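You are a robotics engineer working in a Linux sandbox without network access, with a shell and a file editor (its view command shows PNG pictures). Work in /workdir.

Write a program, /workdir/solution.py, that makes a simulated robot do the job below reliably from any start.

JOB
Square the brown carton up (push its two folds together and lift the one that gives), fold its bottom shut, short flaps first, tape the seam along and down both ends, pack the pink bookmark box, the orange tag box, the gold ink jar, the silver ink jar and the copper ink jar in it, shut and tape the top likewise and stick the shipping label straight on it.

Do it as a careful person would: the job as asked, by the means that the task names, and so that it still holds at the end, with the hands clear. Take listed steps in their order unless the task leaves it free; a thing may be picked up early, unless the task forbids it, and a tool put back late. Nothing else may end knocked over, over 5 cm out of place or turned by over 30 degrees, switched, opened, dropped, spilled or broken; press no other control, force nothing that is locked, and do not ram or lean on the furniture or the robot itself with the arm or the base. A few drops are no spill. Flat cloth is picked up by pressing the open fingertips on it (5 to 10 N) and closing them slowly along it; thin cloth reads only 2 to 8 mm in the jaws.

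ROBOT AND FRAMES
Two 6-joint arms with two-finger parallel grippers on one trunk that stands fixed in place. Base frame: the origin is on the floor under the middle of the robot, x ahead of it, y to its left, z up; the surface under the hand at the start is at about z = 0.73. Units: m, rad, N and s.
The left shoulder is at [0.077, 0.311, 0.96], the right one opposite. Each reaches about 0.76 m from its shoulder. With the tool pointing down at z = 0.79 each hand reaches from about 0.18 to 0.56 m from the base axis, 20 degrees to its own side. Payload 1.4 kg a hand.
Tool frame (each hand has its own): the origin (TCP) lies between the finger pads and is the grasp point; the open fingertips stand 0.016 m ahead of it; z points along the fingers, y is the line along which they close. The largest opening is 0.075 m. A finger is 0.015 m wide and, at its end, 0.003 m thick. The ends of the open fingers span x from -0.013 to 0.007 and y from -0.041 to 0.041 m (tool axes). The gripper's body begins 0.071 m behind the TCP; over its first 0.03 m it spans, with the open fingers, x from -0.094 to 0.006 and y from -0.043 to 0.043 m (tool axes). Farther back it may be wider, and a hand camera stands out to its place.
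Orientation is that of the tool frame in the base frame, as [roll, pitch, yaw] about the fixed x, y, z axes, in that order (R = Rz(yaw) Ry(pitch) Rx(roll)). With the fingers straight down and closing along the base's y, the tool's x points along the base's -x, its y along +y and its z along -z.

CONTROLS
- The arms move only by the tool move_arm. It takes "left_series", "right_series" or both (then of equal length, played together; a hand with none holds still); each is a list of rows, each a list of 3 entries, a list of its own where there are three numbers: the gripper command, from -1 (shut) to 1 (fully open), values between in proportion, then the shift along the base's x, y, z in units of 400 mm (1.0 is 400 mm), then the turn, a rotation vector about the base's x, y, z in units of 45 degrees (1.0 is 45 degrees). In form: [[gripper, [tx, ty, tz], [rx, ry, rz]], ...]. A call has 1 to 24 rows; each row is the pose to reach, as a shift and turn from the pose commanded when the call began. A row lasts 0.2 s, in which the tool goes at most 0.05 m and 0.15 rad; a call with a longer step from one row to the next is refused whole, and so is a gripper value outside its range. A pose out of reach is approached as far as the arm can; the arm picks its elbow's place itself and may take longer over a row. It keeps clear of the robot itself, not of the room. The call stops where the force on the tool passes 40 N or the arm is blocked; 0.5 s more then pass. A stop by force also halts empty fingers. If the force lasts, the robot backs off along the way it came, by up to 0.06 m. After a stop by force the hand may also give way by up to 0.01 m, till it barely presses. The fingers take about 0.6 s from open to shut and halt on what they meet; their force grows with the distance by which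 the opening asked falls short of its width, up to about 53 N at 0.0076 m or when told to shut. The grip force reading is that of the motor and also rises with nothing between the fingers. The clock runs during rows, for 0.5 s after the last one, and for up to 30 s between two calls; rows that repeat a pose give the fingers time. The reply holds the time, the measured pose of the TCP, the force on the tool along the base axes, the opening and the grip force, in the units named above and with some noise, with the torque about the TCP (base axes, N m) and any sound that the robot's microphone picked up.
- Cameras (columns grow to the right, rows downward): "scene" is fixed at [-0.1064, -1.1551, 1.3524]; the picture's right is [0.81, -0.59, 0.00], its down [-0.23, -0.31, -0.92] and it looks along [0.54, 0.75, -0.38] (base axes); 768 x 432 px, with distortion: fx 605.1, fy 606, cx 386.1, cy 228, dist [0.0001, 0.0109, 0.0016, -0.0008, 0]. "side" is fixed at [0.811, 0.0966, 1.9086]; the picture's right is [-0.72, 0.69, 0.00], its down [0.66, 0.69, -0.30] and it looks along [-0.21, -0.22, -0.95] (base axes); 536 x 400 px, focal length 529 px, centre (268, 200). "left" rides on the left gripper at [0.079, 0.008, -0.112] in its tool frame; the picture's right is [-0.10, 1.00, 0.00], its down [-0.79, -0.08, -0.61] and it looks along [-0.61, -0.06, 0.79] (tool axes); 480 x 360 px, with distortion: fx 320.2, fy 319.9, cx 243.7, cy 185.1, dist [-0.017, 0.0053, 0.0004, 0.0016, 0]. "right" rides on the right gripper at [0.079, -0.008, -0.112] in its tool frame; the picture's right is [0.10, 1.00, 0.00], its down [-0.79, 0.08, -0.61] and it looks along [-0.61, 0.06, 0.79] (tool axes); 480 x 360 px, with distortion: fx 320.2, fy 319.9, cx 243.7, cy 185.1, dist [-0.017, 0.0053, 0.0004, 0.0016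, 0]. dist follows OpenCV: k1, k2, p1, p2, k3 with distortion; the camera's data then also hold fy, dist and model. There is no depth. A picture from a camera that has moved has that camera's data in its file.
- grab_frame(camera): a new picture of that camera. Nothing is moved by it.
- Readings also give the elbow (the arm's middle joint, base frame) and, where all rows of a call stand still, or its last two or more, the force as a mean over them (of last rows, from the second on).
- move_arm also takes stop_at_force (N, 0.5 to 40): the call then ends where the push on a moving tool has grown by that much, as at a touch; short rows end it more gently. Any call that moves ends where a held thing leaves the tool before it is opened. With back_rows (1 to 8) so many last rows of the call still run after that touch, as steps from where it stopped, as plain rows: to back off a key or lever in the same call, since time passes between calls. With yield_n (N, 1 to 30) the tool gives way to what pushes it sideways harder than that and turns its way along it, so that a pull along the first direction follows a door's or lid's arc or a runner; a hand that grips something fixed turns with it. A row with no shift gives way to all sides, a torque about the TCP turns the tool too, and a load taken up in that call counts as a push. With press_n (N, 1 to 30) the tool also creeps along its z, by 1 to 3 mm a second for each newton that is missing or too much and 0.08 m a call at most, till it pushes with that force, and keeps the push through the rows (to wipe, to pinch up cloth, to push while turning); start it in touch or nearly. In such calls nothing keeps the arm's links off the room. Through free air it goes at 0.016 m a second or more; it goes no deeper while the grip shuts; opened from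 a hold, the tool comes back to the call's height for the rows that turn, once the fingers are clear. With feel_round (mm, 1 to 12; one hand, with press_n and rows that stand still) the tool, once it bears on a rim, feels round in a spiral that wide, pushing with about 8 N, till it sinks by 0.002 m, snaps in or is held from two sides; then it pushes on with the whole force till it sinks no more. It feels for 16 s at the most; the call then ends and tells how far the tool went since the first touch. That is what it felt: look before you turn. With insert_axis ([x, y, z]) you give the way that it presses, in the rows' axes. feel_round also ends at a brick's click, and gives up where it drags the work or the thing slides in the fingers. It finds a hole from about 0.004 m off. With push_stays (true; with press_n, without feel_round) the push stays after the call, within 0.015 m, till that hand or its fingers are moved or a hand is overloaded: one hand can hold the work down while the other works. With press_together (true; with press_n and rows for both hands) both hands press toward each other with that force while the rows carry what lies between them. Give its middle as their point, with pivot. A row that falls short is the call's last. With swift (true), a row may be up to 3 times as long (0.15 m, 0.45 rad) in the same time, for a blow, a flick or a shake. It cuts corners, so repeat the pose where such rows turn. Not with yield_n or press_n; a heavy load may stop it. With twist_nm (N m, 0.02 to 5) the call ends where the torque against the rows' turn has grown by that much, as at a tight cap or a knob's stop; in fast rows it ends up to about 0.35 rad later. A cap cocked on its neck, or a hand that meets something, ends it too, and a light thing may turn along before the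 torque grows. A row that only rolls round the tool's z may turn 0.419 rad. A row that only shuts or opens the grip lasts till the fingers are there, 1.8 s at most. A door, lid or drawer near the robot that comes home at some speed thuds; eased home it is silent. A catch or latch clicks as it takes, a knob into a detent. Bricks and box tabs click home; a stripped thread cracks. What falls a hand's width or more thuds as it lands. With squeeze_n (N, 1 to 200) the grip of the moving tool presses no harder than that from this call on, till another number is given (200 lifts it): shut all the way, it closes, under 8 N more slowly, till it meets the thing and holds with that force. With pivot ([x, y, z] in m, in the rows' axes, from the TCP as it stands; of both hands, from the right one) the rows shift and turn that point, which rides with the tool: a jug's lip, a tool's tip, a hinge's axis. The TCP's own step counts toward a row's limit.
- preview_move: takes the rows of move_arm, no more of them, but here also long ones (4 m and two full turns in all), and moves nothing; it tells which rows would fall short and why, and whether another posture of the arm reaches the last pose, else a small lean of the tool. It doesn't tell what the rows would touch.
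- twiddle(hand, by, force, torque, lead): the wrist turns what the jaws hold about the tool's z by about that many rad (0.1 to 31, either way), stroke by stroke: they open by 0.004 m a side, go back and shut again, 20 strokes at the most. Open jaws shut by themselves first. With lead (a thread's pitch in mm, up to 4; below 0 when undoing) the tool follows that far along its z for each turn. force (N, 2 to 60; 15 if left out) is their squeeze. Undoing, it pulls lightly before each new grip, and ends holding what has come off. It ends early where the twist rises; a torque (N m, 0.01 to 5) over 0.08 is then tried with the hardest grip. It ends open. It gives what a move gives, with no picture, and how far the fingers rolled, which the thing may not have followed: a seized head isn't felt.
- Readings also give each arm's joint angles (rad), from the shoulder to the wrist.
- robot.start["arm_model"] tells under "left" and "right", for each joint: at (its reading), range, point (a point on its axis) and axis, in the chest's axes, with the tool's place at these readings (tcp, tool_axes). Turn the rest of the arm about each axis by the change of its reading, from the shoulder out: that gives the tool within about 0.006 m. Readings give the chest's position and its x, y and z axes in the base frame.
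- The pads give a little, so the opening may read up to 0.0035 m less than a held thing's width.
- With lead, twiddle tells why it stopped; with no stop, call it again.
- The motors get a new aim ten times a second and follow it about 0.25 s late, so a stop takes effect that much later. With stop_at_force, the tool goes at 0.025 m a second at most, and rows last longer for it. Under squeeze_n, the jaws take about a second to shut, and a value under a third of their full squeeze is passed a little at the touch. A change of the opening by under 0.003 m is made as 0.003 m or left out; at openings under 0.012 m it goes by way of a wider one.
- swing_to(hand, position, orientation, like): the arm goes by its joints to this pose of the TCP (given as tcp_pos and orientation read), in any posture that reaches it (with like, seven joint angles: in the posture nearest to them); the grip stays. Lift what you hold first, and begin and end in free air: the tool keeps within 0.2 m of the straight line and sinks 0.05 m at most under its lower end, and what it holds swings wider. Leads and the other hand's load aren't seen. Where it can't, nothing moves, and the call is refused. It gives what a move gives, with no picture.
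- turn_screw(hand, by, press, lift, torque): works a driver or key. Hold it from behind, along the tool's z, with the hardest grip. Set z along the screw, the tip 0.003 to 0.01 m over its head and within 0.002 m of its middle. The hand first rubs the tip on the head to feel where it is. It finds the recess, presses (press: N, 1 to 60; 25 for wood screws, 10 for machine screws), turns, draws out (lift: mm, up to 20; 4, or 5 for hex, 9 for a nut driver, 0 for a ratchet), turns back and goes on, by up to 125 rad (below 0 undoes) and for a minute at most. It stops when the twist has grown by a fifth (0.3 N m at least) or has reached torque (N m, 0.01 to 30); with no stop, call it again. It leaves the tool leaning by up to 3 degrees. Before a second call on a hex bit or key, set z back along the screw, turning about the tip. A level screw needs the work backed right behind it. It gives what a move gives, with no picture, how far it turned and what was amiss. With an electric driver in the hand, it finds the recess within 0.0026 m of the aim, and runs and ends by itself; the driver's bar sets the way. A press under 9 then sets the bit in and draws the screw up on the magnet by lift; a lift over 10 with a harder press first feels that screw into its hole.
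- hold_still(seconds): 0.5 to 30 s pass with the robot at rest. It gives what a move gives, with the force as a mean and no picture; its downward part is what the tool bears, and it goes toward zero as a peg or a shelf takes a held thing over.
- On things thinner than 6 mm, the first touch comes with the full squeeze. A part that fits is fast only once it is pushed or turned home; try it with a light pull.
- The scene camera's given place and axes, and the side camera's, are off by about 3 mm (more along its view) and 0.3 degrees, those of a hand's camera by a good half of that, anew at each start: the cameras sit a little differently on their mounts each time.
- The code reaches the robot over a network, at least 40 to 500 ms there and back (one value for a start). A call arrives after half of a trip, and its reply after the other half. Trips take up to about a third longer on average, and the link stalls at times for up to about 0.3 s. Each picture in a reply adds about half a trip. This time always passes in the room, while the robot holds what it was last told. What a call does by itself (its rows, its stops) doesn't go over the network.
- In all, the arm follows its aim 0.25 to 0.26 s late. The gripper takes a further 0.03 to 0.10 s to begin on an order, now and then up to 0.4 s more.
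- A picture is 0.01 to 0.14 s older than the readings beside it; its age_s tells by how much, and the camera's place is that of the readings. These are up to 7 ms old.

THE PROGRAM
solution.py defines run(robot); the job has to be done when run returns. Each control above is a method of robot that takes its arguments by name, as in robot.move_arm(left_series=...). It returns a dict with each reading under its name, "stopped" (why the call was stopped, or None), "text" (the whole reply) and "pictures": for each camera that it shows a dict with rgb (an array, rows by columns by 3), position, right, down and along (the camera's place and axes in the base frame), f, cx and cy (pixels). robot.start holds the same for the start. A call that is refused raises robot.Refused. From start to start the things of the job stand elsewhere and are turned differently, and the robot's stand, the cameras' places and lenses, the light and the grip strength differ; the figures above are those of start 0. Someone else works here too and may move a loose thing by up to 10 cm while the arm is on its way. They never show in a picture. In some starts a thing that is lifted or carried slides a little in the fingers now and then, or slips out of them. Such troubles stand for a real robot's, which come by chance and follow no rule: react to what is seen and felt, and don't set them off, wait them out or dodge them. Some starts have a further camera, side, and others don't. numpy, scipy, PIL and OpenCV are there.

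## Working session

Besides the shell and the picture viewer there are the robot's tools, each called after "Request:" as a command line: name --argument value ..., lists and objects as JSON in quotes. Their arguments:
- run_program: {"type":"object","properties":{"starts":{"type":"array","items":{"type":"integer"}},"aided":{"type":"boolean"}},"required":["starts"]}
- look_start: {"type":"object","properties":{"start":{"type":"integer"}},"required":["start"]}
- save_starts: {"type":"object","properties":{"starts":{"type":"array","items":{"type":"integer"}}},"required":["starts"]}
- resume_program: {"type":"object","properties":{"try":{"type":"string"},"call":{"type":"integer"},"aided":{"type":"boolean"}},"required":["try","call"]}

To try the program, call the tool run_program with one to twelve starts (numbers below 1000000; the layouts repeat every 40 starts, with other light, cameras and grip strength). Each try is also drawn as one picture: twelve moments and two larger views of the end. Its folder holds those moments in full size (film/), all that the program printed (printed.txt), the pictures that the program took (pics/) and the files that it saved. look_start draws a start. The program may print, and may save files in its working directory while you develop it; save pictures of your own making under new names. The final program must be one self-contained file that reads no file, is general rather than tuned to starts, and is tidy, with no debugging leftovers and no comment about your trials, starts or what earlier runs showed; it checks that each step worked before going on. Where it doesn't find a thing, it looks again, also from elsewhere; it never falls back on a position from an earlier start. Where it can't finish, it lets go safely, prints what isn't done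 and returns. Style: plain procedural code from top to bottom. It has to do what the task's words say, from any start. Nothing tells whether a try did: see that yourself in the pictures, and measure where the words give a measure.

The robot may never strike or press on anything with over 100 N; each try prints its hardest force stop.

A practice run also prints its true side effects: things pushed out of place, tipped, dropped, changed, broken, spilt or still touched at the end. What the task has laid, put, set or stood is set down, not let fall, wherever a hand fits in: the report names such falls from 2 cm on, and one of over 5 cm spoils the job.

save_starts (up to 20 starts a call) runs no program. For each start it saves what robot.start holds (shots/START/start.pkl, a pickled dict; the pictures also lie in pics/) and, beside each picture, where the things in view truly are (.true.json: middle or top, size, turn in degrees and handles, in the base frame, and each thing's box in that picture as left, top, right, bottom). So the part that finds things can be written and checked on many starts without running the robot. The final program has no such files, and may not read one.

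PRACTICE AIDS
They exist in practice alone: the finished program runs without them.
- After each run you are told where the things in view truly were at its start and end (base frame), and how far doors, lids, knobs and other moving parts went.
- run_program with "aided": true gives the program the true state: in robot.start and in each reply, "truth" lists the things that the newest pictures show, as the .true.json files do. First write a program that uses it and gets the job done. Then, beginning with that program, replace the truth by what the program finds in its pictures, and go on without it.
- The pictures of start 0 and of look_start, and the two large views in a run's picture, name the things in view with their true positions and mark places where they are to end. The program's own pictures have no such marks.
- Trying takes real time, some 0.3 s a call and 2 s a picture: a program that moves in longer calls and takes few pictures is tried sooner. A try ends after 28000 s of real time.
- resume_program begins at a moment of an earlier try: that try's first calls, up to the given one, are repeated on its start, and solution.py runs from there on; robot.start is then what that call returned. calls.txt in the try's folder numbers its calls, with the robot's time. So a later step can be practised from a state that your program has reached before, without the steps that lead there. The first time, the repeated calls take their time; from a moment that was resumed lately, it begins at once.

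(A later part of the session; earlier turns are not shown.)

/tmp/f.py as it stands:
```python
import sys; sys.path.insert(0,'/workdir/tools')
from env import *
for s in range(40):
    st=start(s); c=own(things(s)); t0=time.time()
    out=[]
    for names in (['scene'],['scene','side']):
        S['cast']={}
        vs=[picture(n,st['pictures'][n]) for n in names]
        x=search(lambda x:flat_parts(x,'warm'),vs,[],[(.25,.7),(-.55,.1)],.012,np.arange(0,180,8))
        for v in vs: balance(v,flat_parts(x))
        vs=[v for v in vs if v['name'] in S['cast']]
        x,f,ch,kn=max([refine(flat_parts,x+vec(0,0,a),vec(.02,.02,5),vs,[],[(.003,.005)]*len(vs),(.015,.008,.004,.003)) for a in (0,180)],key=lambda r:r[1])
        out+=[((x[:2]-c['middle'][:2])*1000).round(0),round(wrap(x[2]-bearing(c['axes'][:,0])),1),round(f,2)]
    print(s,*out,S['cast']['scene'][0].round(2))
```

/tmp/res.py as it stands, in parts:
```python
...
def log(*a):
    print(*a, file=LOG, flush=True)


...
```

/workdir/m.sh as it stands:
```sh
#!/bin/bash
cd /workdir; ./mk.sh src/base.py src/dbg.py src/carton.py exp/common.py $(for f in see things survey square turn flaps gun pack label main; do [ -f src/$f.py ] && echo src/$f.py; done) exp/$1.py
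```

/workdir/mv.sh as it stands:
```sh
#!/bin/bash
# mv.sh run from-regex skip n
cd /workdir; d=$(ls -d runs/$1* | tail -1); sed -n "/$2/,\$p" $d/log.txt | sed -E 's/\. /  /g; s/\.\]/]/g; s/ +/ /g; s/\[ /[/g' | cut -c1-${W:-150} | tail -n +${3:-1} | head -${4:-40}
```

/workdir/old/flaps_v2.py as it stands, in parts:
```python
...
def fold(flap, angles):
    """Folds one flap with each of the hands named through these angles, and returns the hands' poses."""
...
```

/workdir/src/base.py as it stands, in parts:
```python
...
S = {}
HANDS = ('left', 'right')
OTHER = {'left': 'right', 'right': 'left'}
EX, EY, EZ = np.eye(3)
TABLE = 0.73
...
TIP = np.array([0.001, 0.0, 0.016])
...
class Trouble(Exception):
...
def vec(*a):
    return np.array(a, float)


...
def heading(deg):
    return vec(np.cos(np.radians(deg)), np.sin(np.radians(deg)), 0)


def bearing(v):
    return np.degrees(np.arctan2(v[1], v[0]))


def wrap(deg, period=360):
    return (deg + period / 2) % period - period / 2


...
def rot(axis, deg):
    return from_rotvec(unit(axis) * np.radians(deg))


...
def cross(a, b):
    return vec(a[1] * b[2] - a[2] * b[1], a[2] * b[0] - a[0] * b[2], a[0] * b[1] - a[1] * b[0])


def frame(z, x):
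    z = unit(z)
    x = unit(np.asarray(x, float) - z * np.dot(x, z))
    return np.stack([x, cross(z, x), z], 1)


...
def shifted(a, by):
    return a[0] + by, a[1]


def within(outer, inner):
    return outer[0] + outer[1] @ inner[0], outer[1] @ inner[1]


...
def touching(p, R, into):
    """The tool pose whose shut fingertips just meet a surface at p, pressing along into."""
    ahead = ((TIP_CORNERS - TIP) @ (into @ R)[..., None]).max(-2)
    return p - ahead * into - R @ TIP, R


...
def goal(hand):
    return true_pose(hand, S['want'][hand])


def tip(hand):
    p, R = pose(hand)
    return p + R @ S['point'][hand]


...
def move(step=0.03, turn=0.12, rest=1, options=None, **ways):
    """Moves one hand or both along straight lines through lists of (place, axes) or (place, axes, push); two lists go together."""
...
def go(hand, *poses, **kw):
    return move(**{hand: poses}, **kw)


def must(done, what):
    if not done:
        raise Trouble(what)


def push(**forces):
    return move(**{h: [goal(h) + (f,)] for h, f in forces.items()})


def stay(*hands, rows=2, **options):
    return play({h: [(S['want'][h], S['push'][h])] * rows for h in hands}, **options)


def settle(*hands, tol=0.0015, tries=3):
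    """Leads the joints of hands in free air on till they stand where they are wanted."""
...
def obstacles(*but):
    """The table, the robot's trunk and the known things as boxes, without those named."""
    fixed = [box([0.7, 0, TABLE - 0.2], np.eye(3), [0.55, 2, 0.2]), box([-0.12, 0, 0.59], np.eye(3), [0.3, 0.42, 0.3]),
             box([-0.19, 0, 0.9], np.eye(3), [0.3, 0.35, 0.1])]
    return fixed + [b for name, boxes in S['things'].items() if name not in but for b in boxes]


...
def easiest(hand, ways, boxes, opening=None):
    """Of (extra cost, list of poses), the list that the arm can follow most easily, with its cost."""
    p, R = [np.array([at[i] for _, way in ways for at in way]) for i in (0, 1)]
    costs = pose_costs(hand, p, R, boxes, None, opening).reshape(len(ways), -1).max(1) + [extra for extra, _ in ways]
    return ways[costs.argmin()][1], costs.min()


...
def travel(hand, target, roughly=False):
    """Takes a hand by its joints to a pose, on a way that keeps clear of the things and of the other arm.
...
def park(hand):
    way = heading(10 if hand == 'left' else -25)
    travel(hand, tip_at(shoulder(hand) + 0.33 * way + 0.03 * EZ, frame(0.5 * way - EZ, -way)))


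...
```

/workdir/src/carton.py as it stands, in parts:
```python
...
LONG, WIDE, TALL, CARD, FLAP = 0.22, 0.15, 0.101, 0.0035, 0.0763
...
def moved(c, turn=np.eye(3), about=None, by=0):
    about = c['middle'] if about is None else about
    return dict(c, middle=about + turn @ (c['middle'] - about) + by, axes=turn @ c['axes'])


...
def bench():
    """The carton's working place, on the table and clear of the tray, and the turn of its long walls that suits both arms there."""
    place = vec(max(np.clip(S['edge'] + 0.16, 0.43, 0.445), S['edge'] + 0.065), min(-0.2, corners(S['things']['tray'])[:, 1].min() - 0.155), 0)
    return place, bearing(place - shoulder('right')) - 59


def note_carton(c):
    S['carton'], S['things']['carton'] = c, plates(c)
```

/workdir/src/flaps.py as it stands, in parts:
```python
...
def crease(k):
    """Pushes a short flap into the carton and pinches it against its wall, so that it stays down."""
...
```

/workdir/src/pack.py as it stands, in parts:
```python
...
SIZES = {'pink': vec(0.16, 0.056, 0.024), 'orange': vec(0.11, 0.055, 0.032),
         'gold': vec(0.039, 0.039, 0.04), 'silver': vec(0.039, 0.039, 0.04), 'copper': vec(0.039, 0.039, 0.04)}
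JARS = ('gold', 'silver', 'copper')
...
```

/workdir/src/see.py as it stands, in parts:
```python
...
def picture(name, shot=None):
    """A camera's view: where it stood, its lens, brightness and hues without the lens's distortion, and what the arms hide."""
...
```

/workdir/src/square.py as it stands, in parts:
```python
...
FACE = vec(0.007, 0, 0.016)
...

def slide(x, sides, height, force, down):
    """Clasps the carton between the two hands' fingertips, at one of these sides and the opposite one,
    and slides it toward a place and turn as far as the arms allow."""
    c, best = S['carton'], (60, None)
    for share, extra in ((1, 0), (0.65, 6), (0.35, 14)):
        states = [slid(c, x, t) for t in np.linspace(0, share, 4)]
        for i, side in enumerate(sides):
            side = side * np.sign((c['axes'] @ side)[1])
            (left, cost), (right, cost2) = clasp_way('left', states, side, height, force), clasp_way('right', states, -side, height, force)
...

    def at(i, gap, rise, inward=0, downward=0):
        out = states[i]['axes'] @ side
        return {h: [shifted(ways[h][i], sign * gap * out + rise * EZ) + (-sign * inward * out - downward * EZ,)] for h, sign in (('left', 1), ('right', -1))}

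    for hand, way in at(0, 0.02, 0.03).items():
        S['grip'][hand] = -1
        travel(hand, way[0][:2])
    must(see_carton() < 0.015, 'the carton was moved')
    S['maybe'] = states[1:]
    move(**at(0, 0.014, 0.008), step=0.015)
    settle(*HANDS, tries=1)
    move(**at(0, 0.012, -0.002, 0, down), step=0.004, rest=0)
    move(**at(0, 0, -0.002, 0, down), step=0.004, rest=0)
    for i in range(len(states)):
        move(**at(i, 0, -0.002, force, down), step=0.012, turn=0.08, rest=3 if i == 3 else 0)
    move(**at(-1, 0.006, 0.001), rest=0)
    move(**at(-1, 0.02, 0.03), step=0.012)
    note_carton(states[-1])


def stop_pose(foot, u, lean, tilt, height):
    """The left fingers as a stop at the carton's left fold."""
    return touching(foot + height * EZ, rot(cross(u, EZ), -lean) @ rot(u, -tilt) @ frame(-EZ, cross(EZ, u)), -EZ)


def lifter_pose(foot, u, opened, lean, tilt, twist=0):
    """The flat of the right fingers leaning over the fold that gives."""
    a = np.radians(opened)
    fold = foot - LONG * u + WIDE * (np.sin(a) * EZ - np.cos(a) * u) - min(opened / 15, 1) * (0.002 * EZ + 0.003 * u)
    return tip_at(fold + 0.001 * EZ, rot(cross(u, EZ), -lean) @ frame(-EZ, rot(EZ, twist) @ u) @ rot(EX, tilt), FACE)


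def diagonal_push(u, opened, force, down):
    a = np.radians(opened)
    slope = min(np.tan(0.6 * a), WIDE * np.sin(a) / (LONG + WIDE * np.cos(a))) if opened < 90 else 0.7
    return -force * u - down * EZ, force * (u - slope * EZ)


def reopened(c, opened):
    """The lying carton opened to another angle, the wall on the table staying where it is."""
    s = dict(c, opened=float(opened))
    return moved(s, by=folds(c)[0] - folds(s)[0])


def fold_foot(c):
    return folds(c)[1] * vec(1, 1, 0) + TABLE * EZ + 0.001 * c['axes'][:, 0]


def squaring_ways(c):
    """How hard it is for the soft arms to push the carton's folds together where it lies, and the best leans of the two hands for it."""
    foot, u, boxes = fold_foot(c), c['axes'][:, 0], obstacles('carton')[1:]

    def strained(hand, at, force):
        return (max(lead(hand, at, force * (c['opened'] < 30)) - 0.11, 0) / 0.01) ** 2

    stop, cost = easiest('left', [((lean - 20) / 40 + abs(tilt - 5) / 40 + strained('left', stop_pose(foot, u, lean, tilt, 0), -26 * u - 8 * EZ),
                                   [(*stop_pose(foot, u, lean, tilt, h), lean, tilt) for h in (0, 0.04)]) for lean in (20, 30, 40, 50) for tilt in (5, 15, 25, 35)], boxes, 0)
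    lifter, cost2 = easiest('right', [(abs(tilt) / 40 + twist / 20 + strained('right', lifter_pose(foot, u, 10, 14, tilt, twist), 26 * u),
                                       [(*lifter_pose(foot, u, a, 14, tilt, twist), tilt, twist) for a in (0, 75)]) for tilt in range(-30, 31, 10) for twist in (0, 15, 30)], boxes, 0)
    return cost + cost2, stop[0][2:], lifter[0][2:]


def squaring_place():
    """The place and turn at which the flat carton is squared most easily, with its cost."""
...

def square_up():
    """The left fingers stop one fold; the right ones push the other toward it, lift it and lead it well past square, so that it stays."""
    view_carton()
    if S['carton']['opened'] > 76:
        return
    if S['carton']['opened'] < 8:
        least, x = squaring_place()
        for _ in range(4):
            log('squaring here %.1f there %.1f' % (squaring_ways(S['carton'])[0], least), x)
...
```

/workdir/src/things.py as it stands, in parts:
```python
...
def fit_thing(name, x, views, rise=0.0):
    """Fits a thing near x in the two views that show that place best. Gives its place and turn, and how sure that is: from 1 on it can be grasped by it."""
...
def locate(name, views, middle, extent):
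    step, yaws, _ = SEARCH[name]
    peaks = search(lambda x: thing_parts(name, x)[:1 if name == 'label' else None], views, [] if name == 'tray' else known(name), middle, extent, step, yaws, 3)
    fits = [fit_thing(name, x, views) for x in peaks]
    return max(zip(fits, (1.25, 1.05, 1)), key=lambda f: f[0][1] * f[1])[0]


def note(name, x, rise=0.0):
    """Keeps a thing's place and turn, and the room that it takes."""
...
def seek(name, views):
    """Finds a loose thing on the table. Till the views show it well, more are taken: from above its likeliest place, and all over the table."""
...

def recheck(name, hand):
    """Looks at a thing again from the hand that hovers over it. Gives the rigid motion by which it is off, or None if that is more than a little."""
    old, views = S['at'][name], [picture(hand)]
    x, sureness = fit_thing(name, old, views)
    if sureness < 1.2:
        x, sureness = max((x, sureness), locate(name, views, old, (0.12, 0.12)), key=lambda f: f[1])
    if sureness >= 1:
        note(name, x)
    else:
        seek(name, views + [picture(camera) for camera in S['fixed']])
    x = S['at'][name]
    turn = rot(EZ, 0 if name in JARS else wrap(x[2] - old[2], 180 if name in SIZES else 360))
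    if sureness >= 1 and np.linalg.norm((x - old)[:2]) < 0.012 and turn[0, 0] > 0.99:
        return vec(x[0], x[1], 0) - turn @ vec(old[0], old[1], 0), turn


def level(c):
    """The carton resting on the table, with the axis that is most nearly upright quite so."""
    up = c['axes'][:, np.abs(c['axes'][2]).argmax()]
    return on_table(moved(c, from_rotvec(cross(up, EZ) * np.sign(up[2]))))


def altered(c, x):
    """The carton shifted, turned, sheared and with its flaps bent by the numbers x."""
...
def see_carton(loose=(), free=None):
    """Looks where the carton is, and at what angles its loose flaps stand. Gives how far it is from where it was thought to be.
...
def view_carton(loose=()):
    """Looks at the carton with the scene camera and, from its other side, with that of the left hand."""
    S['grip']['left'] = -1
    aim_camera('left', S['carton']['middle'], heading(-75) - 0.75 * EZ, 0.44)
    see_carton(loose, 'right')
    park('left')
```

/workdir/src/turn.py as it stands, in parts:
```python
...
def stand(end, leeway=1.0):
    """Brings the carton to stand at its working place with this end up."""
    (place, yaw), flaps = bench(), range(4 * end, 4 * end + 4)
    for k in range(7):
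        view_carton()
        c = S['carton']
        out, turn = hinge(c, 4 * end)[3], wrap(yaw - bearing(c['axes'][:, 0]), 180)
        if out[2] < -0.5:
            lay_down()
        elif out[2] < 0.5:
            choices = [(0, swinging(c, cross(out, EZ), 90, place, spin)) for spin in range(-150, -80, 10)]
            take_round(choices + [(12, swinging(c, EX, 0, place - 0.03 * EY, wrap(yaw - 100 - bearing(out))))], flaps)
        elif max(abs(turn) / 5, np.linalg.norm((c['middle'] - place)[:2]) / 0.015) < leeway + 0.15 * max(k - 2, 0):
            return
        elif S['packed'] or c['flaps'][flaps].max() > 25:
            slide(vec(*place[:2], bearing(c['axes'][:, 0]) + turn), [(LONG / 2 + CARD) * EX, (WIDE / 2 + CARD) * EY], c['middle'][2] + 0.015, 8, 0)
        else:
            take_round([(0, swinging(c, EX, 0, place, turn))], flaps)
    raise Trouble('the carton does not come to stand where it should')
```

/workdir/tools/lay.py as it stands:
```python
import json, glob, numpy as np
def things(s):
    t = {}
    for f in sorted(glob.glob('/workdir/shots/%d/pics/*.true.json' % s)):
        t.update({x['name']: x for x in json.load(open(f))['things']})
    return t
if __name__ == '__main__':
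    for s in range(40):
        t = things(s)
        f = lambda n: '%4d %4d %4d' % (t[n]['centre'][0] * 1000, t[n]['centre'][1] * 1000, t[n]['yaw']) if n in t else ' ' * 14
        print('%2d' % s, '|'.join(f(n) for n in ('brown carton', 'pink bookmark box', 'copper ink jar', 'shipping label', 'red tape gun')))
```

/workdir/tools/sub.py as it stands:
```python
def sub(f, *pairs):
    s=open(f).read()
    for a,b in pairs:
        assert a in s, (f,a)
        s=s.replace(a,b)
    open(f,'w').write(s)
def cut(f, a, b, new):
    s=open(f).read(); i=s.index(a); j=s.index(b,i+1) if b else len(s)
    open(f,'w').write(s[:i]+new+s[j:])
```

```bash
cd /workdir && python3 - <<'E'
exec(open('tools/sub.py').read())
cut('src/things.py','def recheck(name, hand):','def level(c):','''def recheck(name, hand):
    """Looks at a thing again from the hand that hovers over it. Gives the rigid motion by which it is off, or None if that is more than a little."""
    old, views, at, opening = S['at'][name], [picture(hand)], goal(hand), S['grip'][hand]
    x, sureness = fit_thing(name, old, views)
    if sureness < 1.2:
        x, sureness = max((x, sureness), locate(name, views, old, (0.12, 0.12)), key=lambda f: f[1])
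    if sureness >= 1:
        note(name, x)
    else:
        seek(name, views + [picture(camera) for camera in S['fixed']])
        park(OTHER[hand])
    x = S['at'][name]
    turn = rot(EZ, 0 if name in JARS else wrap(x[2] - old[2], 180 if name in SIZES else 360))
    if np.linalg.norm((x - old)[:2]) > 0.015 or turn[0, 0] < 0.99:
        return None
    if sureness < 1:
        S['grip'][hand] = opening
        travel(hand, at)
        settle(hand)
    return vec(x[0], x[1], 0) - turn @ vec(old[0], old[1], 0), turn


''')
E
./mv.sh 082_start111 49 0 70 | cut -c1-170
```

```text
 #22 r [510 -421 961] e [-16 149 28] F [-4 0 -2] w0.0/44 
 #23 r [522 -571 934] e [-3 -1 1] F [-5 2 -1] w0.0/44 
travel left 0.007 [0.068 0.037]
 #25 l [421 -133 979] e [-4 -1 1] F [-5 3 -2] w0.0/44 
sight left 0.75 [0.5296 -0.2567 97.2877]
travel left 0.003 [0.037 0.026]
 #27 l [476 -35 930] e [1 2 -0] F [1 1 1] w0.0/44 
sight left 0.74 [0.5296 -0.2567 97.2877]
travel left 0.008 [0.027 0.059]
 #29 l [312 -152 908] e [-4 1 -3] F [1 1 1] w0.0/44 
sight left 0.81 [0.5296 -0.2567 97.2877]
travel left 0.003 [0.059 0.018]
 #31 l [306 -221 918] e [-1 2 2] F [-3 7 -2] w0.0/43 
sight left 0.76 [0.5296 -0.2567 97.2877]
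travel left 0.001 [0.018 0.019]
 #33 l [328 -131 1076] e [-25 -5 153] F [-1 2 -3] w0.0/44 
 #34 l [354 -124 925] e [1 1 2] F [-2 5 -1] w0.0/44 
sight left 0.88 [0.5296 -0.2567 97.2877]
travel left 0.005 [0.019 0.053]
 #36 l [517 -10 898] e [-5 3 -7] F [0 -1 1] w0.0/44 
sight left 0.84 [0.5296 -0.2567 97.2877]
travel left 0.023 [0.053 0.058]
 #38 l [425 -37 903] e [-3 1 -6] F [2 -3 -1] w0.0/44 
sight left 0.82 [0.5296 -0.2567 97.2877]
travel left 0.013 [0.058 0.043]
 #40 l [571 -29 925] e [2 1 5] F [-5 2 -1] w0.0/43 
sight left 0.84 [0.5296 -0.2567 97.2877]
 fault [0.1 -0 0.3 -2.1 -1.2 -2 -4.8 -1.7 2.2 0.5 -0.2]
aim left 0.3 [0.12 -0.09 -0.99] 0.34
travel left 0.013 [0.043 0.054]
 #42 l [461 91 907] e [-11 -25 -30] F [5 -0 -0] w0.0/44 
 #43 l [469 117 931] e [-2 0 -7] F [5 -0 1] w0.0/43 
aim left 1.1 [0.37 -0.2 -0.91] 0.34
travel left 0.023 [0.054 0.054]
 #45 l [602 97 923] e [-1 1 2] F [-7 0 -1] w0.0/44 
 flat [0.5289 -0.2564 97.2622] 0.78 ERR 1 -7 0
 fit gun [0.661 -0.5626 -2.7532] found 0.50 doubt 2.4 [('right', 787)] ERR 1 -8 -1
 fit gun [0.4088 -0.5943 177.0871] found 0.38 doubt 2.3 [('right', 1021)] ERR -251 -40 179
 fit gun [0.6653 -0.5569 68.8364] found 0.43 doubt 12.4 [('right', 666), ('side', 382)] ERR 5 -3 71
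 fit label [0.7576 0.0435 -18.459 ] found 0.92 doubt 2.1 [('left', 519), ('side', 284)] ERR 5 -6 1
 fit label [0.5227 0.0965 19.144 ] found 0.12 doubt 1.6 [('left', 1158), ('left', 841)] ERR -230 47 38
 fit label [0.7479 0.0353 -55.9085] found 0.20 doubt 2.4 [('left', 521), ('side', 290)] ERR -5 -15 -37
 fit tray [0.568 0.0988 0.1643] found 0.74 doubt 1.7 [('left', 729), ('left', 596)] 
 fit tray [0.568 0.0988 180.1536] found 0.74 doubt 1.7 [('left', 729), ('left', 596)] 
 fit tray [0.5405 0.1257 90.2246] found 0.57 doubt 2.1 [('left', 730), ('left', 431)] 
 fit pink [0.4878 0.0988 90.1276] found 0.92 doubt 1.6 [('left', 596), ('left', 468)] ERR 3 -6 0
 fit pink [0.4879 0.1059 90.119 ] found 0.66 doubt 3.2 [('left', 848), ('left', 466)] ERR 3 1 0
 fit pink [0.4879 0.0825 90.0674] found 0.61 doubt 2.6 [('left', 917), ('left', 702)] ERR 3 -22 0
 fit orange [0.5734 0.0989 90.1123] found 0.87 doubt 1.6 [('left', 1011), ('left', 801)] ERR 3 -6 0
 fit orange [0.573 0.0782 90.0757] found 0.44 doubt 3.7 [('left', 997), ('left', 790)] ERR 3 -27 0
 fit orange [0.573 0.1261 90.1574] found 0.51 doubt 3.4 [('left', 999), ('left', 782)] ERR 3 21 0
 fit gold [0.6471 0.1631 0 ] found 0.80 doubt 2.8 [('left', 600)] ERR -1 -6 0
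 fit gold [0.6534 0.1536 -0 ] found 0.13 doubt 3.1 [('left', 609)] ERR 5 -15 0
 fit gold [0.18 -0.8 0 ] found 0.00 doubt 20.0 [('side', 0), ('scene', 0)] ERR -468 -969 0
 fit copper [0.6495 0.036 -0 ] found 0.87 doubt 1.8 [('left', 829), ('left', 575)] ERR 2 -5 0
 fit copper [0.7973 0.417 0 ] found 0.51 doubt 6.5 [('side', 200)] ERR 149 376 0
 fit copper [0.7266 0.3485 -0 ] found 0.40 doubt 6.4 [('side', 221)] ERR 79 308 0
 fit silver [0.6478 0.1001 -0 ] found 0.53 doubt 3.0 [('left', 615)] ERR -0 -5 0
 fit silver [0.6405 -0.4869 0 ] found 0.24 doubt 4.9 [('right', 331), ('scene', 311)] ERR -8 -592 0
 fit silver [0.5856 -0.5508 0 ] found 0.21 doubt 5.2 [('right', 213), ('side', 197)] ERR -62 -656 0
edge 0.39071905062663836 0.4287190506266384 [0 1 0 0 0 1 7 8 2 1 1 1 1]
MARK finding the things 49
STEP squaring the carton up 49 126.7
aim left 0.0 [0.23 -0.77 -0.59] 0.44
travel left 0.011 [0.054 0.041]
 #50 l [457 -42 910] e [-2 -1 -9] F [5 -4 1] w0.0/44 
 #51 l [459 -41 911] e [-0 0 -9] F [4 -3 2] w0.0/44 
 flat [0.5286 -0.2569 97.131 ] 0.77 ERR 1 -8 -0
travel left 0.014 [0.041 0.068]
 #54 l [384 359 990] e [-1 2 0] F [4 0 1] w0.0/44 
```

```bash
cd /workdir && for r in 083 084 085 086 087 088; do echo $r; grep -h "^F\|^square" runs/${r}_start123/log.txt | tr '\n' ';' | cut -c1-700; echo; done; grep -n "^square\|^squaring" -A22 runs/082_start128/log.txt | cut -c1-150 | tail -42
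```

```text
083
square 30 5 10 0;F 10 open 2.0 tilt -2.9;F 12 open 2.0 tilt -3.1;F 14 open 2.0 tilt -3.1;F 16 open 2.0 tilt -3.2;F 18 open 2.0 tilt -3.3;F 20 open 2.0 tilt -3.3;F 22 open 2.0 tilt -3.4;F 24 open 2.0 tilt -3.4;F 26 open 2.0 tilt -3.4;F 28 open 2.0 tilt -3.6;

084
square 30 5 10 0;F 10 open 2.0 tilt -2.5;F 12 open 2.0 tilt -2.4;F 14 open 2.0 tilt -2.3;F 16 open 2.0 tilt -2.6;F 18 open 2.0 tilt -2.6;F 20 open 2.0 tilt -2.6;F 22 open 2.0 tilt -2.6;F 24 open 2.0 tilt -2.6;F 26 open 2.0 tilt -3.0;F 28 open 2.0 tilt -3.0;F 30 open 2.0 tilt -3.0;F 32 open 2.0 tilt -2.9;

085
square 30 5 10 0;F 8 open 2.0 tilt -0.1 hinge [  7.8 -50.8 -29.3];F 10 open 2.0 tilt -0.1 hinge [ 10.8 -60.2 -33. ];F 12 open 2.0 tilt -0.1 hinge [ 12.3 -69.9 -37.5];F 14 open 2.0 tilt -0.1 hinge [ 13.2 -81.3 -42.6];F 16 open 2.0 tilt -0.1 hinge [  14.2 -101.7  -46.6];F 18 open 2.0 tilt -0.1 hinge [  16.6 -127.9  -51.7];F 20 open 2.0 tilt -0.1 hinge [  17.5 -159.7  -56. ];

086
square 8 45 0 10 0;F 10 -7.4 open 2.0 tilt -3.2;F 12 -8.4 open 2.0 tilt -3.3;F 14 -8.8 open 2.0 tilt -3.6;F 16 -10.1 open 2.0 tilt -3.5;F 18 -10.8 open 2.0 tilt -4.2;F 20 -11.6 open 2.0 tilt -4.1;F 22 -11.5 open 2.0 tilt -4.5;F 24 -10.6 open 2.0 tilt -4.9;F 26 -10.6 open 2.0 tilt -5.7;square 8 55 0 10 0;F 10 -1.7 open 2.0 tilt -0.1;F 12 -2.8 open 2.0 tilt -0.1;F 14 -1.7 open 2.0 tilt -0.1;F 16 -0.8 open 2.0 tilt -0.1;F 18 -2.0 open 2.0 tilt -0.1;F 20 -1.1 open 2.0 tilt -0.1;F 22 -1.6 open 2.0 tilt -0.1;F 24 -1.8 open 2.0 tilt -0.1;F 26 -0.8 open 2.0 tilt -0.1;square 8 18 0 10 0;F 10 -1.4 open 2.0 tilt -0.1;F 12 -0.6 open 2.0 tilt -0.1;F 14 -2.5 open 2.0 tilt -0.1;F 16 -1.4 open 2.0 tilt -0.1

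087
square 6 30 0 10 0;F 16 -18.0 open 2.0 tilt -3.2;F 18 -19.8 open 2.0 tilt -3.2;F 20 -19.3 open 5.9 tilt -1.8;F 22 -22.6 open 10.5 tilt -0.1;

088
square 10 30 0 10 0;F 10 0.0029 -10.4 open 2.0 tilt -3.2;F 12 0.0029 -12.1 open 2.0 tilt -3.2;F 14 0.0029 -12.9 open 2.0 tilt -3.2;F 16 0.0026 -15.6 open 2.0 tilt -3.3;F 18 0.0026 -17.9 open 2.0 tilt -3.3;F 20 0.0026 -18.8 open 2.0 tilt -3.5;F 22 0.0026 -20.5 open 2.0 tilt -3.5;F 24 0.0023 -22.5 open 2.0 tilt -3.5;F 26 0.0023 -23.8 open 2.0 tilt -3.5;F 28 0.0021 -25.6 open 2.0 tilt -3.5;F 30 0.0034 -2.2 open 2.0 tilt -3.8;

111-  flat [  0.4582  -0.1622 116.0887] 0.95 ERR -7 2 -0
112-  #59 l [372.  21. 740.] e [0. 2. 1.] F [-2.  3.  2.] w0.0/41 
113-  #59 r [ 550. -346.  745.] e [ 1. -1.  4.] F [ 1. -0.  1.] w0.0/40 
114-  #60 l [372.  18. 741.] e [ 0. -2.  1.] F [-1.  2.  2.] w0.0/40 
115-  #60 r [ 549. -345.  742.] e [0. 0. 1.] F [-6.  2.  1.] w0.0/40 
116-  #61 l [368.  20. 727.] e [-4.  2. -2.] F [-4.  4.  8.] w0.0/40 
117-  #61 r [ 545. -344.  728.] e [-3. -0. -3.] F [ 0. -2.  6.] w0.0/39 
118-  #62 l [369.  19. 726.] e [-9. 12. -3.] F [-11.  17.  22.] w0.0/41 
119-  #62 r [ 546. -343.  729.] e [  3. -10.  -2.] F [ 5. -4.  3.] w0.0/39 
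120-  #63 l [375.  14. 731.] e [-3.  7.  2.] F [ 1.  0. -0.] w0.0/0 stopped in row 3 (left hand): the force on the tool passed its limit a
121-  #63 r [ 544. -343.  730.] e [  2. -11.  -1.] F [-0.  0.  1.] w0.0/39 stopped in row 3 (left hand): the force on the tool passed its limit a
122-  #64 l [379.   2. 733.] e [-2. -3.  4.] F [-3.  6.  5.] w0.0/0 
123-  #64 r [ 480. -352.  730.] e [ 8.  9. -0.] F [ 6. -6.  0.] w0.0/40 
124-  #65 l [383.  -8. 733.] e [-4. -4.  4.] F [-3.  7.  4.] w0.0/0 
125-  #65 r [ 413. -374.  731.] e [13.  7. -0.] F [ 6. -4.  0.] w0.0/39 
126-  #66 l [388. -26. 734.] e [-5. -4.  4.] F [-2.  7.  5.] w0.0/0 
127-  #66 r [ 342. -391.  731.] e [14.  3.  0.] F [ 5. -5.  1.] w0.0/39 
--
133:squaring here 2.1 there 0.9 [ 0.36 -0.21 80.  ]
134:square 30 5 10 0 -10 cost 2.1 0.1
135-travel left 0.003 [0.024 0.032]
136-  #71 l [388.  -0. 767.] e [-7.  3. -5.] F [-3.  1.  0.] w0.0/0 
137-travel right 0.003 [0.023 0.031]
138-  #72 r [ 362. -409.  770.] e [-2.  3. -1.] F [-0. -0.  1.] w0.0/39 
139-  flat [ 0.3788 -0.2118 86.4117] 0.94 ERR -22 -16 -8
140-  #75 l [390.  -6. 736.] e [-5.  4. -3.] F [-2.  2.  2.] w0.0/0 
141-  #75 r [ 364. -406.  738.] e [-0.  0. -2.] F [-1. -1.  2.] w0.0/39 
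142-  #76 l [398.  -8. 740.] e [3. 2. 1.] F [-4.  1.  1.] w0.0/0 
143-  #76 r [ 365. -407.  741.] e [ 0. -0.  1.] F [-1.  0. -1.] w0.0/39 
144-  #77 l [395.  -8. 740.] e [0. 2. 0.] F [-3.  1.  2.] w0.0/0 
145-  #78 l [396.  -9. 729.] e [1. 1. 1.] F [-3.  1.  3.] w0.0/1 
146-  #78 r [ 369. -408.  733.] e [ 4. -1.  2.] F [-1.  0.  1.] w0.0/39 
147-  #79 l [396.  -9. 728.] e [1. 1. 1.] F [-2.  2.  5.] w0.0/0 
148-  #80 l [394. -11. 728.] e [ 0. 13. -1.] F [-2.  6.  9.] w0.0/0 
149-  #80 r [ 365. -391.  730.] e [-1.  2. -1.] F [ 2. -1. -1.] w0.0/39 
150-  #81 l [394. -18. 729.] e [-1.  6. -0.] F [-2. 10.  4.] w0.0/0 
151-  #81 r [ 365. -381.  730.] e [-1. 12. -1.] F [ 2. -6. -1.] w0.0/39 
152-  #82 r [ 366. -380.  752.] e [-0. 13. -2.] F [ 0. -5. -2.] w0.0/39 
153-  #83 l [392. -24. 731.] e [-2. -0.  2.] F [ 1. 26. 10.] w0.0/0 
154-  #83 r [ 366. -371.  759.] e [ 0. 21.  5.] F [ -0. -21.   2.] w0.0/40 
155-  #84 l [392. -24. 731.] e [-2. -1.  2.] F [ 0. 25.  8.] w0.0/0 
156-  #84 r [ 366. -367.  772.] e [ 0. 23.  4.] F [  0. -22.   3.] w0.0/39 
```

```bash
cd /workdir && cat > tools/span.py <<'E'
import sys,re,glob,numpy as np
for d in sys.argv[1:]:
  for f in sorted(glob.glob('/workdir/runs/%s/log.txt'%d)):
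    L=open(f).read().split('\n'); out=[]
    for i,l in enumerate(L):
        if l.startswith('square '):
            T={}; row=[]
            for m in L[i:i+90]:
                g=re.match(r'\s+#(\d+) ([lr]) \[([^\]]*)\]',m)
                if g:
                    T.setdefault(g[1],{})[g[2]]=np.array(g[3].split(),float)
                if m.startswith('  see'): break
            print(f.split('/')[-2],' '.join('%d:%d'%(t['r'][2]-730,np.linalg.norm(t['l']-t['r'])) for t in T.values() if len(t)==2), m[:60])
E
python3 tools/span.py '08[0-2]*' | cut -c1-230
```

```text
080_start43 9:396 9:397 2:396 -1:382 -1:365 27:349 38:348 50:348 64:348 74:346 95:340 112:331 125:322 142:297   see #72 0 ['sc'] found 0.81 [ 406. -182.  807.] yaw 84 ope
080_start48 13:402 10:398 9:397 2:396 -3:390 -3:364 23:366 28:366 11:381 10:394 11:400 0:395 -3:387 -4:365 24:365 34:364 
080_start48 11:381 10:394 11:400 0:395 -3:387 -4:365 24:365 34:364 
080_start52 13:399 12:396 9:396 1:397 -3:386 -3:364 25:363 33:363 9:381 10:394 11:399 7:402 0:383 0:363 14:363 24:363 
080_start52 9:381 10:394 11:399 7:402 0:383 0:363 14:363 24:363 
080_start57 9:394 9:397 1:396 -1:387 -2:367 25:351 39:348 52:348 64:348 75:345 95:340 114:329 128:316 142:292   see #75 0 ['sc'] found 0.93 [ 350. -253.  807.] yaw 81 ope
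081_start66 10:400 10:395 11:397 4:396 1:382 0:368 25:356 35:356 50:353 61:351 72:350 93:344 113:333 127:322 142:297   see #106 0 ['sc'] found 0.83 [358. -43. 807.] yaw 100 open
081_start71 9:399 10:397 10:396 4:397 2:383 1:363 28:350 38:346 52:346 63:345 75:343 96:338 112:331 129:319 145:292   see #92 0 ['sc'] found 0.92 [ 476. -176.  808.] yaw 78 ope
081_start88 9:395 11:398 9:398 1:398 0:395 0:368 27:355 40:352 53:350 65:349 77:347 97:340 116:330 130:317 143:289   see #90 0 ['sc'] found 0.70 [ 373. -150.  808.] yaw 82 ope
082_start106 9:409 8:399 8:396 2:394 1:382 1:370 26:357 38:354 51:353 63:352 74:350 96:343 114:333 129:320 143:292   see #107 0 ['sc'] found 0.71 [361. -74. 807.] yaw 87 open 
082_start111    see #123 0 ['sc', 'le'] found 0.60 [ 455. -251.  739.] yaw
082_start123 9:399 1:396 -1:384 -1:375 24:353 34:353 47:355 60:357 72:358 96:361 117:362 135:362 157:362   see #93 0 ['sc'] found 0.47 [ 385. -166.  808.] yaw 86 ope
082_start128 8:400 11:400 3:399 0:381 0:364 29:349 42:346 53:345 65:345 77:343 96:339 114:329 127:316 142:294   see #92 0 ['sc'] found 0.89 [ 385. -147.  807.] yaw 86 ope
```

```bash
cd /workdir && python3 - <<'E'
exec(open('tools/sub.py').read())
cut('src/square.py','def stop_pose(','def lifter_pose(','''def stop_pose(foot, u, twist, height, lean=28):
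    """The left fingers as a stop at the carton's left fold. At this lean their upper edge is as high as the fold's crease."""
    return touching(foot + height * EZ, rot(EZ, twist) @ rot(cross(u, EZ), -lean) @ frame(-EZ, cross(EZ, u)), -EZ)


''')
cut('src/square.py',"    stop, cost = easiest('left'","    lifter, cost2","""    stop, cost = easiest('left', [(abs(twist) / 30 + strained('left', stop_pose(foot, u, twist, 0), -22 * u - 10 * EZ),
                                   [(*stop_pose(foot + 0.012 * u, u, twist, h), twist) for h in (0, 0.04)]) for twist in range(-20, 51, 10)], boxes, 0)
""")
sub('src/square.py',("return cost + cost2, stop[0][2:], lifter[0][2:]","return cost + cost2, stop[0][2], lifter[0][2:]"),
 ("lifter_pose(foot, u, 10, 14, tilt, twist), 26 * u","lifter_pose(foot, u, 10, 12, tilt, twist), 25 * u"),
 ("    move(**at(0, 0.012, -0.002, 0, down), step=0.004, rest=0)\n    move(**at(0, 0, -0.002, 0, down), step=0.004, rest=0)\n    for i in range(len(states)):\n        move(**at(i, 0, -0.002, force, down), step=0.012, turn=0.08, rest=3 if i == 3 else 0)\n    move(**at(-1, 0.006, 0.001), rest=0)\n",
  "    move(**at(0, 0.013, 0.0015), step=0.003)\n    settle(*HANDS, tries=1)\n    move(**at(0, 0, 0.0015), step=0.004, rest=0)\n    for i in range(len(states)):\n        move(**at(i, 0, 0.0015, force), step=0.012, turn=0.08, rest=3 if i == 3 else 0)\n    move(**at(-1, 0.006, 0.003), rest=0)\n"),
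 ("def at(i, gap, rise, inward=0, downward=0):","def at(i, gap, rise, inward=0):"),("(-sign * inward * out - downward * EZ,)","(-sign * inward * out,)"),
 ("def slide(x, sides, height, force, down):","def slide(x, sides, height, force):"))
sub('src/turn.py',("c['middle'][2] + 0.015, 8, 0)","c['middle'][2] + 0.015, 8)"))
cut('src/square.py','def square_up():',None,'''def bring_to_square():
    """Slides the flat carton to where it is squared more easily, as long as that gains something."""
    (least, x), before = squaring_place(), np.inf
    for _ in range(4):
        cost = squaring_ways(S['carton'])[0]
        log('squaring here %.1f there %.1f' % (cost, least), x)
        if cost < max(least + 1.5, 4) or before - 1 < cost < 15:
            return
        slide(x, [(LONG + WIDE) / 2 * EX, (TALL / 2 + FLAP) * EZ], TABLE, 5.5)
        see_carton(free='right')
        before = cost


def span():
    return np.linalg.norm(tip('left') - tip('right'))


def lift_fold(twist, spin):
    """The left fingers stop one fold; the right ones push the other toward it and lift it to 75 degrees. Gives the place of the stop."""
    c = S['carton']
    u, first = c['axes'][:, 0], c['opened'] if c['opened'] > 8 else 0
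    foot = fold_foot(c) + 0.012 * u

    def lifter(opened, lean, by):
        return shifted(lifter_pose(foot, u, opened, lean, *spin), by)

    S['grip'] = {hand: -1 for hand in HANDS}
    travel('left', stop_pose(foot + 0.006 * u, u, twist, 0.04))
    travel('right', lifter(first, 12, 0.04 * EZ - 0.032 * u))
    must(see_carton() < 0.008, 'the carton was moved')
    move(left=[stop_pose(foot + 0.002 * u, u, twist, 0.008)], right=[lifter(first, 12, 0.009 * EZ - 0.026 * u)], step=0.015)
    settle(*HANDS, tries=2)
    move(left=[stop_pose(foot, u, twist, -0.002) + (-3 * EZ,)], right=[lifter(first, 12, 0.001 * EZ - 0.026 * u)], step=0.003)
    push(left=-8 * EZ)
    go('right', lifter(first, 12, 0.001 * EZ), step=0.003)
    push(left=-4 * u - 8 * EZ, right=7 * u)
    S['maybe'] = [reopened(c, a) for a in (15, 30, 45, 60)]
    ahead = u * ((tip('right') - within(goal('right'), (FACE, np.eye(3)))[0]) @ u)
    if not first:
        go('right', lifter(0, 12, ahead + 0.02 * EZ), step=0.005)
        must(push(left=-20 * u - 10 * EZ, right=24 * u), 'the hands cannot push the folds together')
        # The fold gives most easily when the fingers lie flat on its edge, so they are rocked through that lean.
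        go('right', *[lifter(0, lean, ahead + 0.02 * EZ) for lean in (1, 12)], turn=0.02)
    flat = span()
    for opened, force in ((15, 23), (20, 20), (25, 17), (30, 14), (40, 10), (50, 7), (60, 5), (75, 4)):
        left, right = diagonal_push(u, opened, force, 3 + force / 4)
        if opened > first:
            must(move(left=[stop_pose(foot, u, twist, -0.002) + (0.85 * left,)], right=[lifter(opened, 14, ahead) + (right,)], step=0.01, rest=0), 'the carton does not give')
        if opened == 40 and not first and span() > flat:
            go('right', lifter(20, 14, ahead) + (8 * u,), lifter(0, 12, ahead + 0.004 * EZ), step=0.01)
            push(left=-4 * EZ, right=0 * u)
            raise Trouble('the fold does not give')
    note_carton(moved(reopened(c, 75), by=0.012 * u))
    must(see_carton() < 0.04, 'the fold did not lift')
    return foot


def overbend(foot, u, twist, spin):
    """Leads the half open carton to where the arms can press it well past square, so that it stays square when it springs back."""
    u2 = heading(120)
    foot2 = bench()[0] + vec(0, -0.04, TABLE) + LONG / 2 * u2
    late = easiest('right', [(abs(t) / 80, [(*lifter_pose(foot2, u2, a, lean, t), t) for a, lean in ((75, 5), (100, 14), (135, 25))]) for t in range(-50, 51, 10)],
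                   obstacles('carton')[1:], 0)[0][0][2]

    def lean_on(t, opened, force, off=0):
        at, way = foot + (foot2 - foot) * t, heading(bearing(u) + t * wrap(bearing(u2) - bearing(u)))
        left, right = diagonal_push(way, opened, force, 0)
        lifter = lifter_pose(at, way, opened, np.interp(opened, [80, 100, 135], [14 - 9 * t, 14, 25]), spin[0] + (late - spin[0]) * t, spin[1] * (1 - t))
        stop = stop_pose(at, way, twist * (1 - t), np.interp(opened, [75, 90], [0.004, 0.02]), np.interp(opened, [75, 90], [28, 62]))
        move(left=[stop + (left,)], right=[shifted(lifter, off * EZ) + (right,)], step=0.01, rest=0)

    for t, opened in ((0.1, 75), (0.4, 75), (0.7, 75), (1, 75), (1, 90), (1, 105), (1, 120), (1, 135)):
        lean_on(t, opened, 4)
    stay(*HANDS, rows=10)
    for opened, off in ((120, 0), (105, 0.002), (95, 0.008), (90, 0.018)):
        lean_on(1, opened, 0, off)
    move(left=[shifted(goal('left'), 0.04 * u2 + 0.03 * EZ)], right=[shifted(goal('right'), 0.01 * EZ - 0.04 * u2)])
    c = reopened(S['carton'], 86)
    note_carton(moved(c, rot(EZ, bearing(u2) - bearing(c['axes'][:, 0])), fold_foot(c), foot2 - fold_foot(c)))
    S['maybe'] = [reopened(S['carton'], a) for a in (30, 45, 60)]


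def square_up():
    view_carton()
    if S['carton']['opened'] < 8:
        bring_to_square()
    if S['carton']['opened'] < 76:
        u, (cost, twist, spin) = S['carton']['axes'][:, 0], squaring_ways(S['carton'])
        log('square', twist, spin, 'cost %.1f' % cost)
        S['point']['right'] = FACE
        overbend(lift_fold(twist, spin), u, twist, spin)
        S['point']['right'] = TIP
        view_carton()
    must(S['carton']['opened'] >= 76, 'the carton does not stay square')
''')
E
./m.sh full && cat tools/dry.py | head -80
```

```text
"""dry.py layouts...: plays solution.py with an ideal arm and ideal eyes to find errors and reach problems"""
import sys, os, pickle, copy, io, re, time, numpy as np, contextlib
from scipy.spatial.transform import Rotation as Ro
sys.path.insert(0, '/workdir/tools')
os.makedirs('/tmp/dry%d'%os.getpid(), exist_ok=True); os.chdir('/tmp/dry%d'%os.getpid())
from lay import things
LAY=pickle.load(open('/workdir/v/layouts.pkl','rb'))
class Robot:
    class Refused(Exception): pass
    def __init__(s, n):
        s.start = pickle.load(open('/workdir/shots/%d/start.pkl' % n, 'rb')); s.n = 0
        s.now = copy.deepcopy({k: v for k, v in s.start.items() if k != 'pictures'})
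    def reply(s):
        s.n += 1
        return dict(s.now, stopped=None, text='', pictures={})
    def move_arm(s, **k):
        s.now=dict(s.now)
        for h in ('left', 'right'):
            rows = k.get(h + '_series')
            if not rows: continue
            assert 1 <= len(rows) <= 24
            p,R=G['forward'](h,G['S']['want'][h]); s.now[h+'_tcp_pos']=list(p); s.now[h+'_orientation']=list(Ro.from_matrix(R).as_euler('xyz'))
            s.now[h + '_gripper_width'] = max(s.w, (rows[-1][0] + 1) * .0375); n = len(rows)
        s.now['t'] += .2 * n + .5
        return s.reply()
    def hold_still(s, seconds): return s.reply()
    def grab_frame(s, camera): return dict(s.reply(), pictures={camera: s.start['pictures']['scene']})
def one(n, show):
    global G
    G={}; exec(compile(open(os.environ.get('SOL','/workdir/solution.py')).read(),'solution.py','exec'),G); S=G['S']; r=Robot(n); r.w=.003; L=LAY[n]; lines=[]
    G['log']=lambda *a: lines.append(' '.join(map(str,a))); G['trace']=G['mark']=G['dump']=lambda *a: None
    def survey():
        for h in G['HANDS']: G['park'](h)
        G['note_carton'](G['flat_carton'](L['flat']))
        for k in ('tray','gun','label','pink','orange','gold','silver','copper'): G['note'](k,L[k])
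        S['edge'],S['home']=L['edge'],L['gun']; S['own']=S['carton']
        G['fence']()
    G['STEPS'][0]=('survey',survey,())
    G['picture']=lambda name: None
    G['see_flat']=lambda views: S['carton']['opened']<5
    def see(loose=(),free=None):
        if not S['taken']: r.w=.003
        G['note_carton'](G['level'](S['carton'])); return 0
    G['flap_angle']=lambda c,k,v: c['flaps'][k]
    G['see_carton']=see; G['tape_shows']=lambda *a: True; G['find_label']=G['label_berth']
    def recheck(name,hand): r.w=.0218 if name=='gun' else G['SIZES'][name][1]-.001; return np.zeros(3),np.eye(3)
    G['recheck']=recheck; G['seek']=lambda name,views: G['note'](name,S['at'][name]); G['fit_thing']=lambda name,x,views,rise=0:(x,2)
    lo=G['let_off']
    def let_off(h): lo(h); r.w=.003
    G['let_off']=let_off
    rt=G['roller_to']
    def roller_to(place,lean,force,**kw):
        d=rt(place,lean,force,**kw); f=np.linalg.norm(force)
        if min(abs(f-2.5),abs(f-4))<.01:
            S['creep']=S.get('creep',0)+1
            if S['creep']%6==0: return d+.016*force/f
        return d
    G['roller_to']=roller_to; G['TRIES']=1
    for k,v in PATCH.items(): exec(v,G)
    out=io.StringIO(); t0=time.time()
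    with contextlib.redirect_stdout(out): G['run'](r)
    costs=[]
    for l in lines:
        m=re.match(r'(.*?) ?cost ([-0-9. inf]*[0-9f])',l)
        if m: costs.append((m.group(1).split(' ')[0][:2]+''.join(m.group(1).split(' ')[1:2])[:2],max(float(x) for x in m.group(2).split())))
        m=re.match(r'travel (.)\w+ (-[0-9.]+)',l)
        if m and float(m.group(2))<-.004: costs.append(('TR'+m.group(1),-1000*float(m.group(2))))
    print('%2d'%n,'%dc %ds %.0fs'%(r.n,r.now['t'],time.time()-t0),' '.join('%s:%.0f'%c for c in costs if c[1]>LIM),out.getvalue().split('Not done')[0].replace('The carton is packed, taped and labelled.','').replace('\n',' '),flush=True)
    if show: open('/tmp/drylog.txt','w').write('\n'.join(lines))
LIM=float(os.environ.get('LIM',4)); PATCH={'a':os.environ['PATCH']} if 'PATCH' in os.environ else {}
if __name__=='__main__':
    ns=[int(a) for a in sys.argv[1:]]
    for n in ns: one(n,len(ns)==1)
```

```bash
cd /workdir && export OMP_NUM_THREADS=1; (PATCH='STEPS[:]=STEPS[:2]' LIM=2.5 python3 tools/dry.py $(seq 0 19) 2>&1 | cut -c1-150 > /tmp/d1.txt &  PATCH='STEPS[:]=STEPS[:2]' LIM=2.5 python3 tools/dry.py $(seq 20 39) 2>&1 | cut -c1-150 > /tmp/d2.txt; wait); paste /tmp/d1.txt /tmp/d2.txt | column -t -s$'\t'
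```

```text
bash: column: command not found
```

```bash
cd /workdir && paste /tmp/d1.txt /tmp/d2.txt
```

```text
 0 49c 95s 2s sl:4  	20 39c 75s 1s   
 1 50c 98s 1s sl:4  	21 49c 93s 1s sl:4  
 2 49c 96s 1s sl:4  	22 50c 95s 1s sl:4  
 3 39c 71s 1s sq0:3  	23 50c 90s 1s sl:4  
 4 50c 92s 1s sl:3  	24 49c 94s 2s sl:3  
 5 49c 95s 2s sl:4  	25 38c 76s 1s   
 6 50c 94s 1s sl:4  	26 61c 116s 2s sl:13 sl:4  
 7 39c 75s 1s sq10:3  	27 38c 77s 1s sq0:3  
 8 49c 96s 2s sl:4  	28 51c 94s 2s sl:4 sq20:5  
 9 49c 93s 1s sl:4  	29 52c 93s 2s sl:4 sq0:4  
10 50c 93s 1s sl:4  	30 49c 95s 1s sl:4  
11 51c 94s 1s sl:4 sq10:3  	31 51c 97s 1s sl:4 sq30:3  
12 49c 98s 2s sl:4  	32 39c 72s 1s   
13 39c 71s 1s sq0:3  	33 39c 76s 1s   
14 49c 91s 2s sl:4  	34 50c 94s 2s sl:6 sq20:5  
15 39c 74s 1s   	35 49c 93s 2s sl:3  
16 49c 93s 2s sl:3  	36 49c 91s 2s sl:3  
17 39c 72s 1s sq0:4  	37 49c 93s 2s sl:4  
18 39c 73s 1s sq40:3  	38 49c 92s 2s sl:3  
19 49c 92s 2s sl:4  	39 49c 92s 2s sl:3  
```

```bash
cd /workdir && ./m.sh full && cat sees.sh lg.sh mv.sh
```

```text
#!/bin/bash
# compact log: sees.sh RUN from n
W=400 ./lg.sh $1 "${2:-STEP squar}" "${4:-STEP|see |slide|TROUBLE|tuck|crease|round|long fl|tape |heard|!|relay|pack|label|bear}" ${3:-50} | sed -E "s/ \[[-0-9 ]*\] ERR/ ERR/; s/rot \[[-0-9]+ [-0-9]+ ([-0-9]+)\]/r\1/; s/(cost [0-9.]+) \[[0-9 ]*\]/\1/; s/'//g; s/found //; s/-0([] ])/0\1/g" | cut -c1-150
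#!/bin/bash
# lg.sh run [from regex] [grep -E pattern] [n]
cd /workdir; d=$(ls -d runs/$1* | tail -1); sed -n "/${2:-.}/,\$p" $d/log.txt | grep -E "${3:-^[^ ]|^  [^# ]|!|stopped|blocked}" | grep -vE '^travel [a-z]+ 0|^aim|^sight|^MARK' | sed -E 's/\. /  /g; s/\.\]/]/g; s/ +/ /g; s/\[ /[/g' | cut -c1-${W:-190} | head -${4:-60}
#!/bin/bash
# mv.sh run from-regex skip n
cd /workdir; d=$(ls -d runs/$1* | tail -1); sed -n "/$2/,\$p" $d/log.txt | sed -E 's/\. /  /g; s/\.\]/]/g; s/ +/ /g; s/\[ /[/g' | cut -c1-${W:-150} | tail -n +${3:-1} | head -${4:-40}
```

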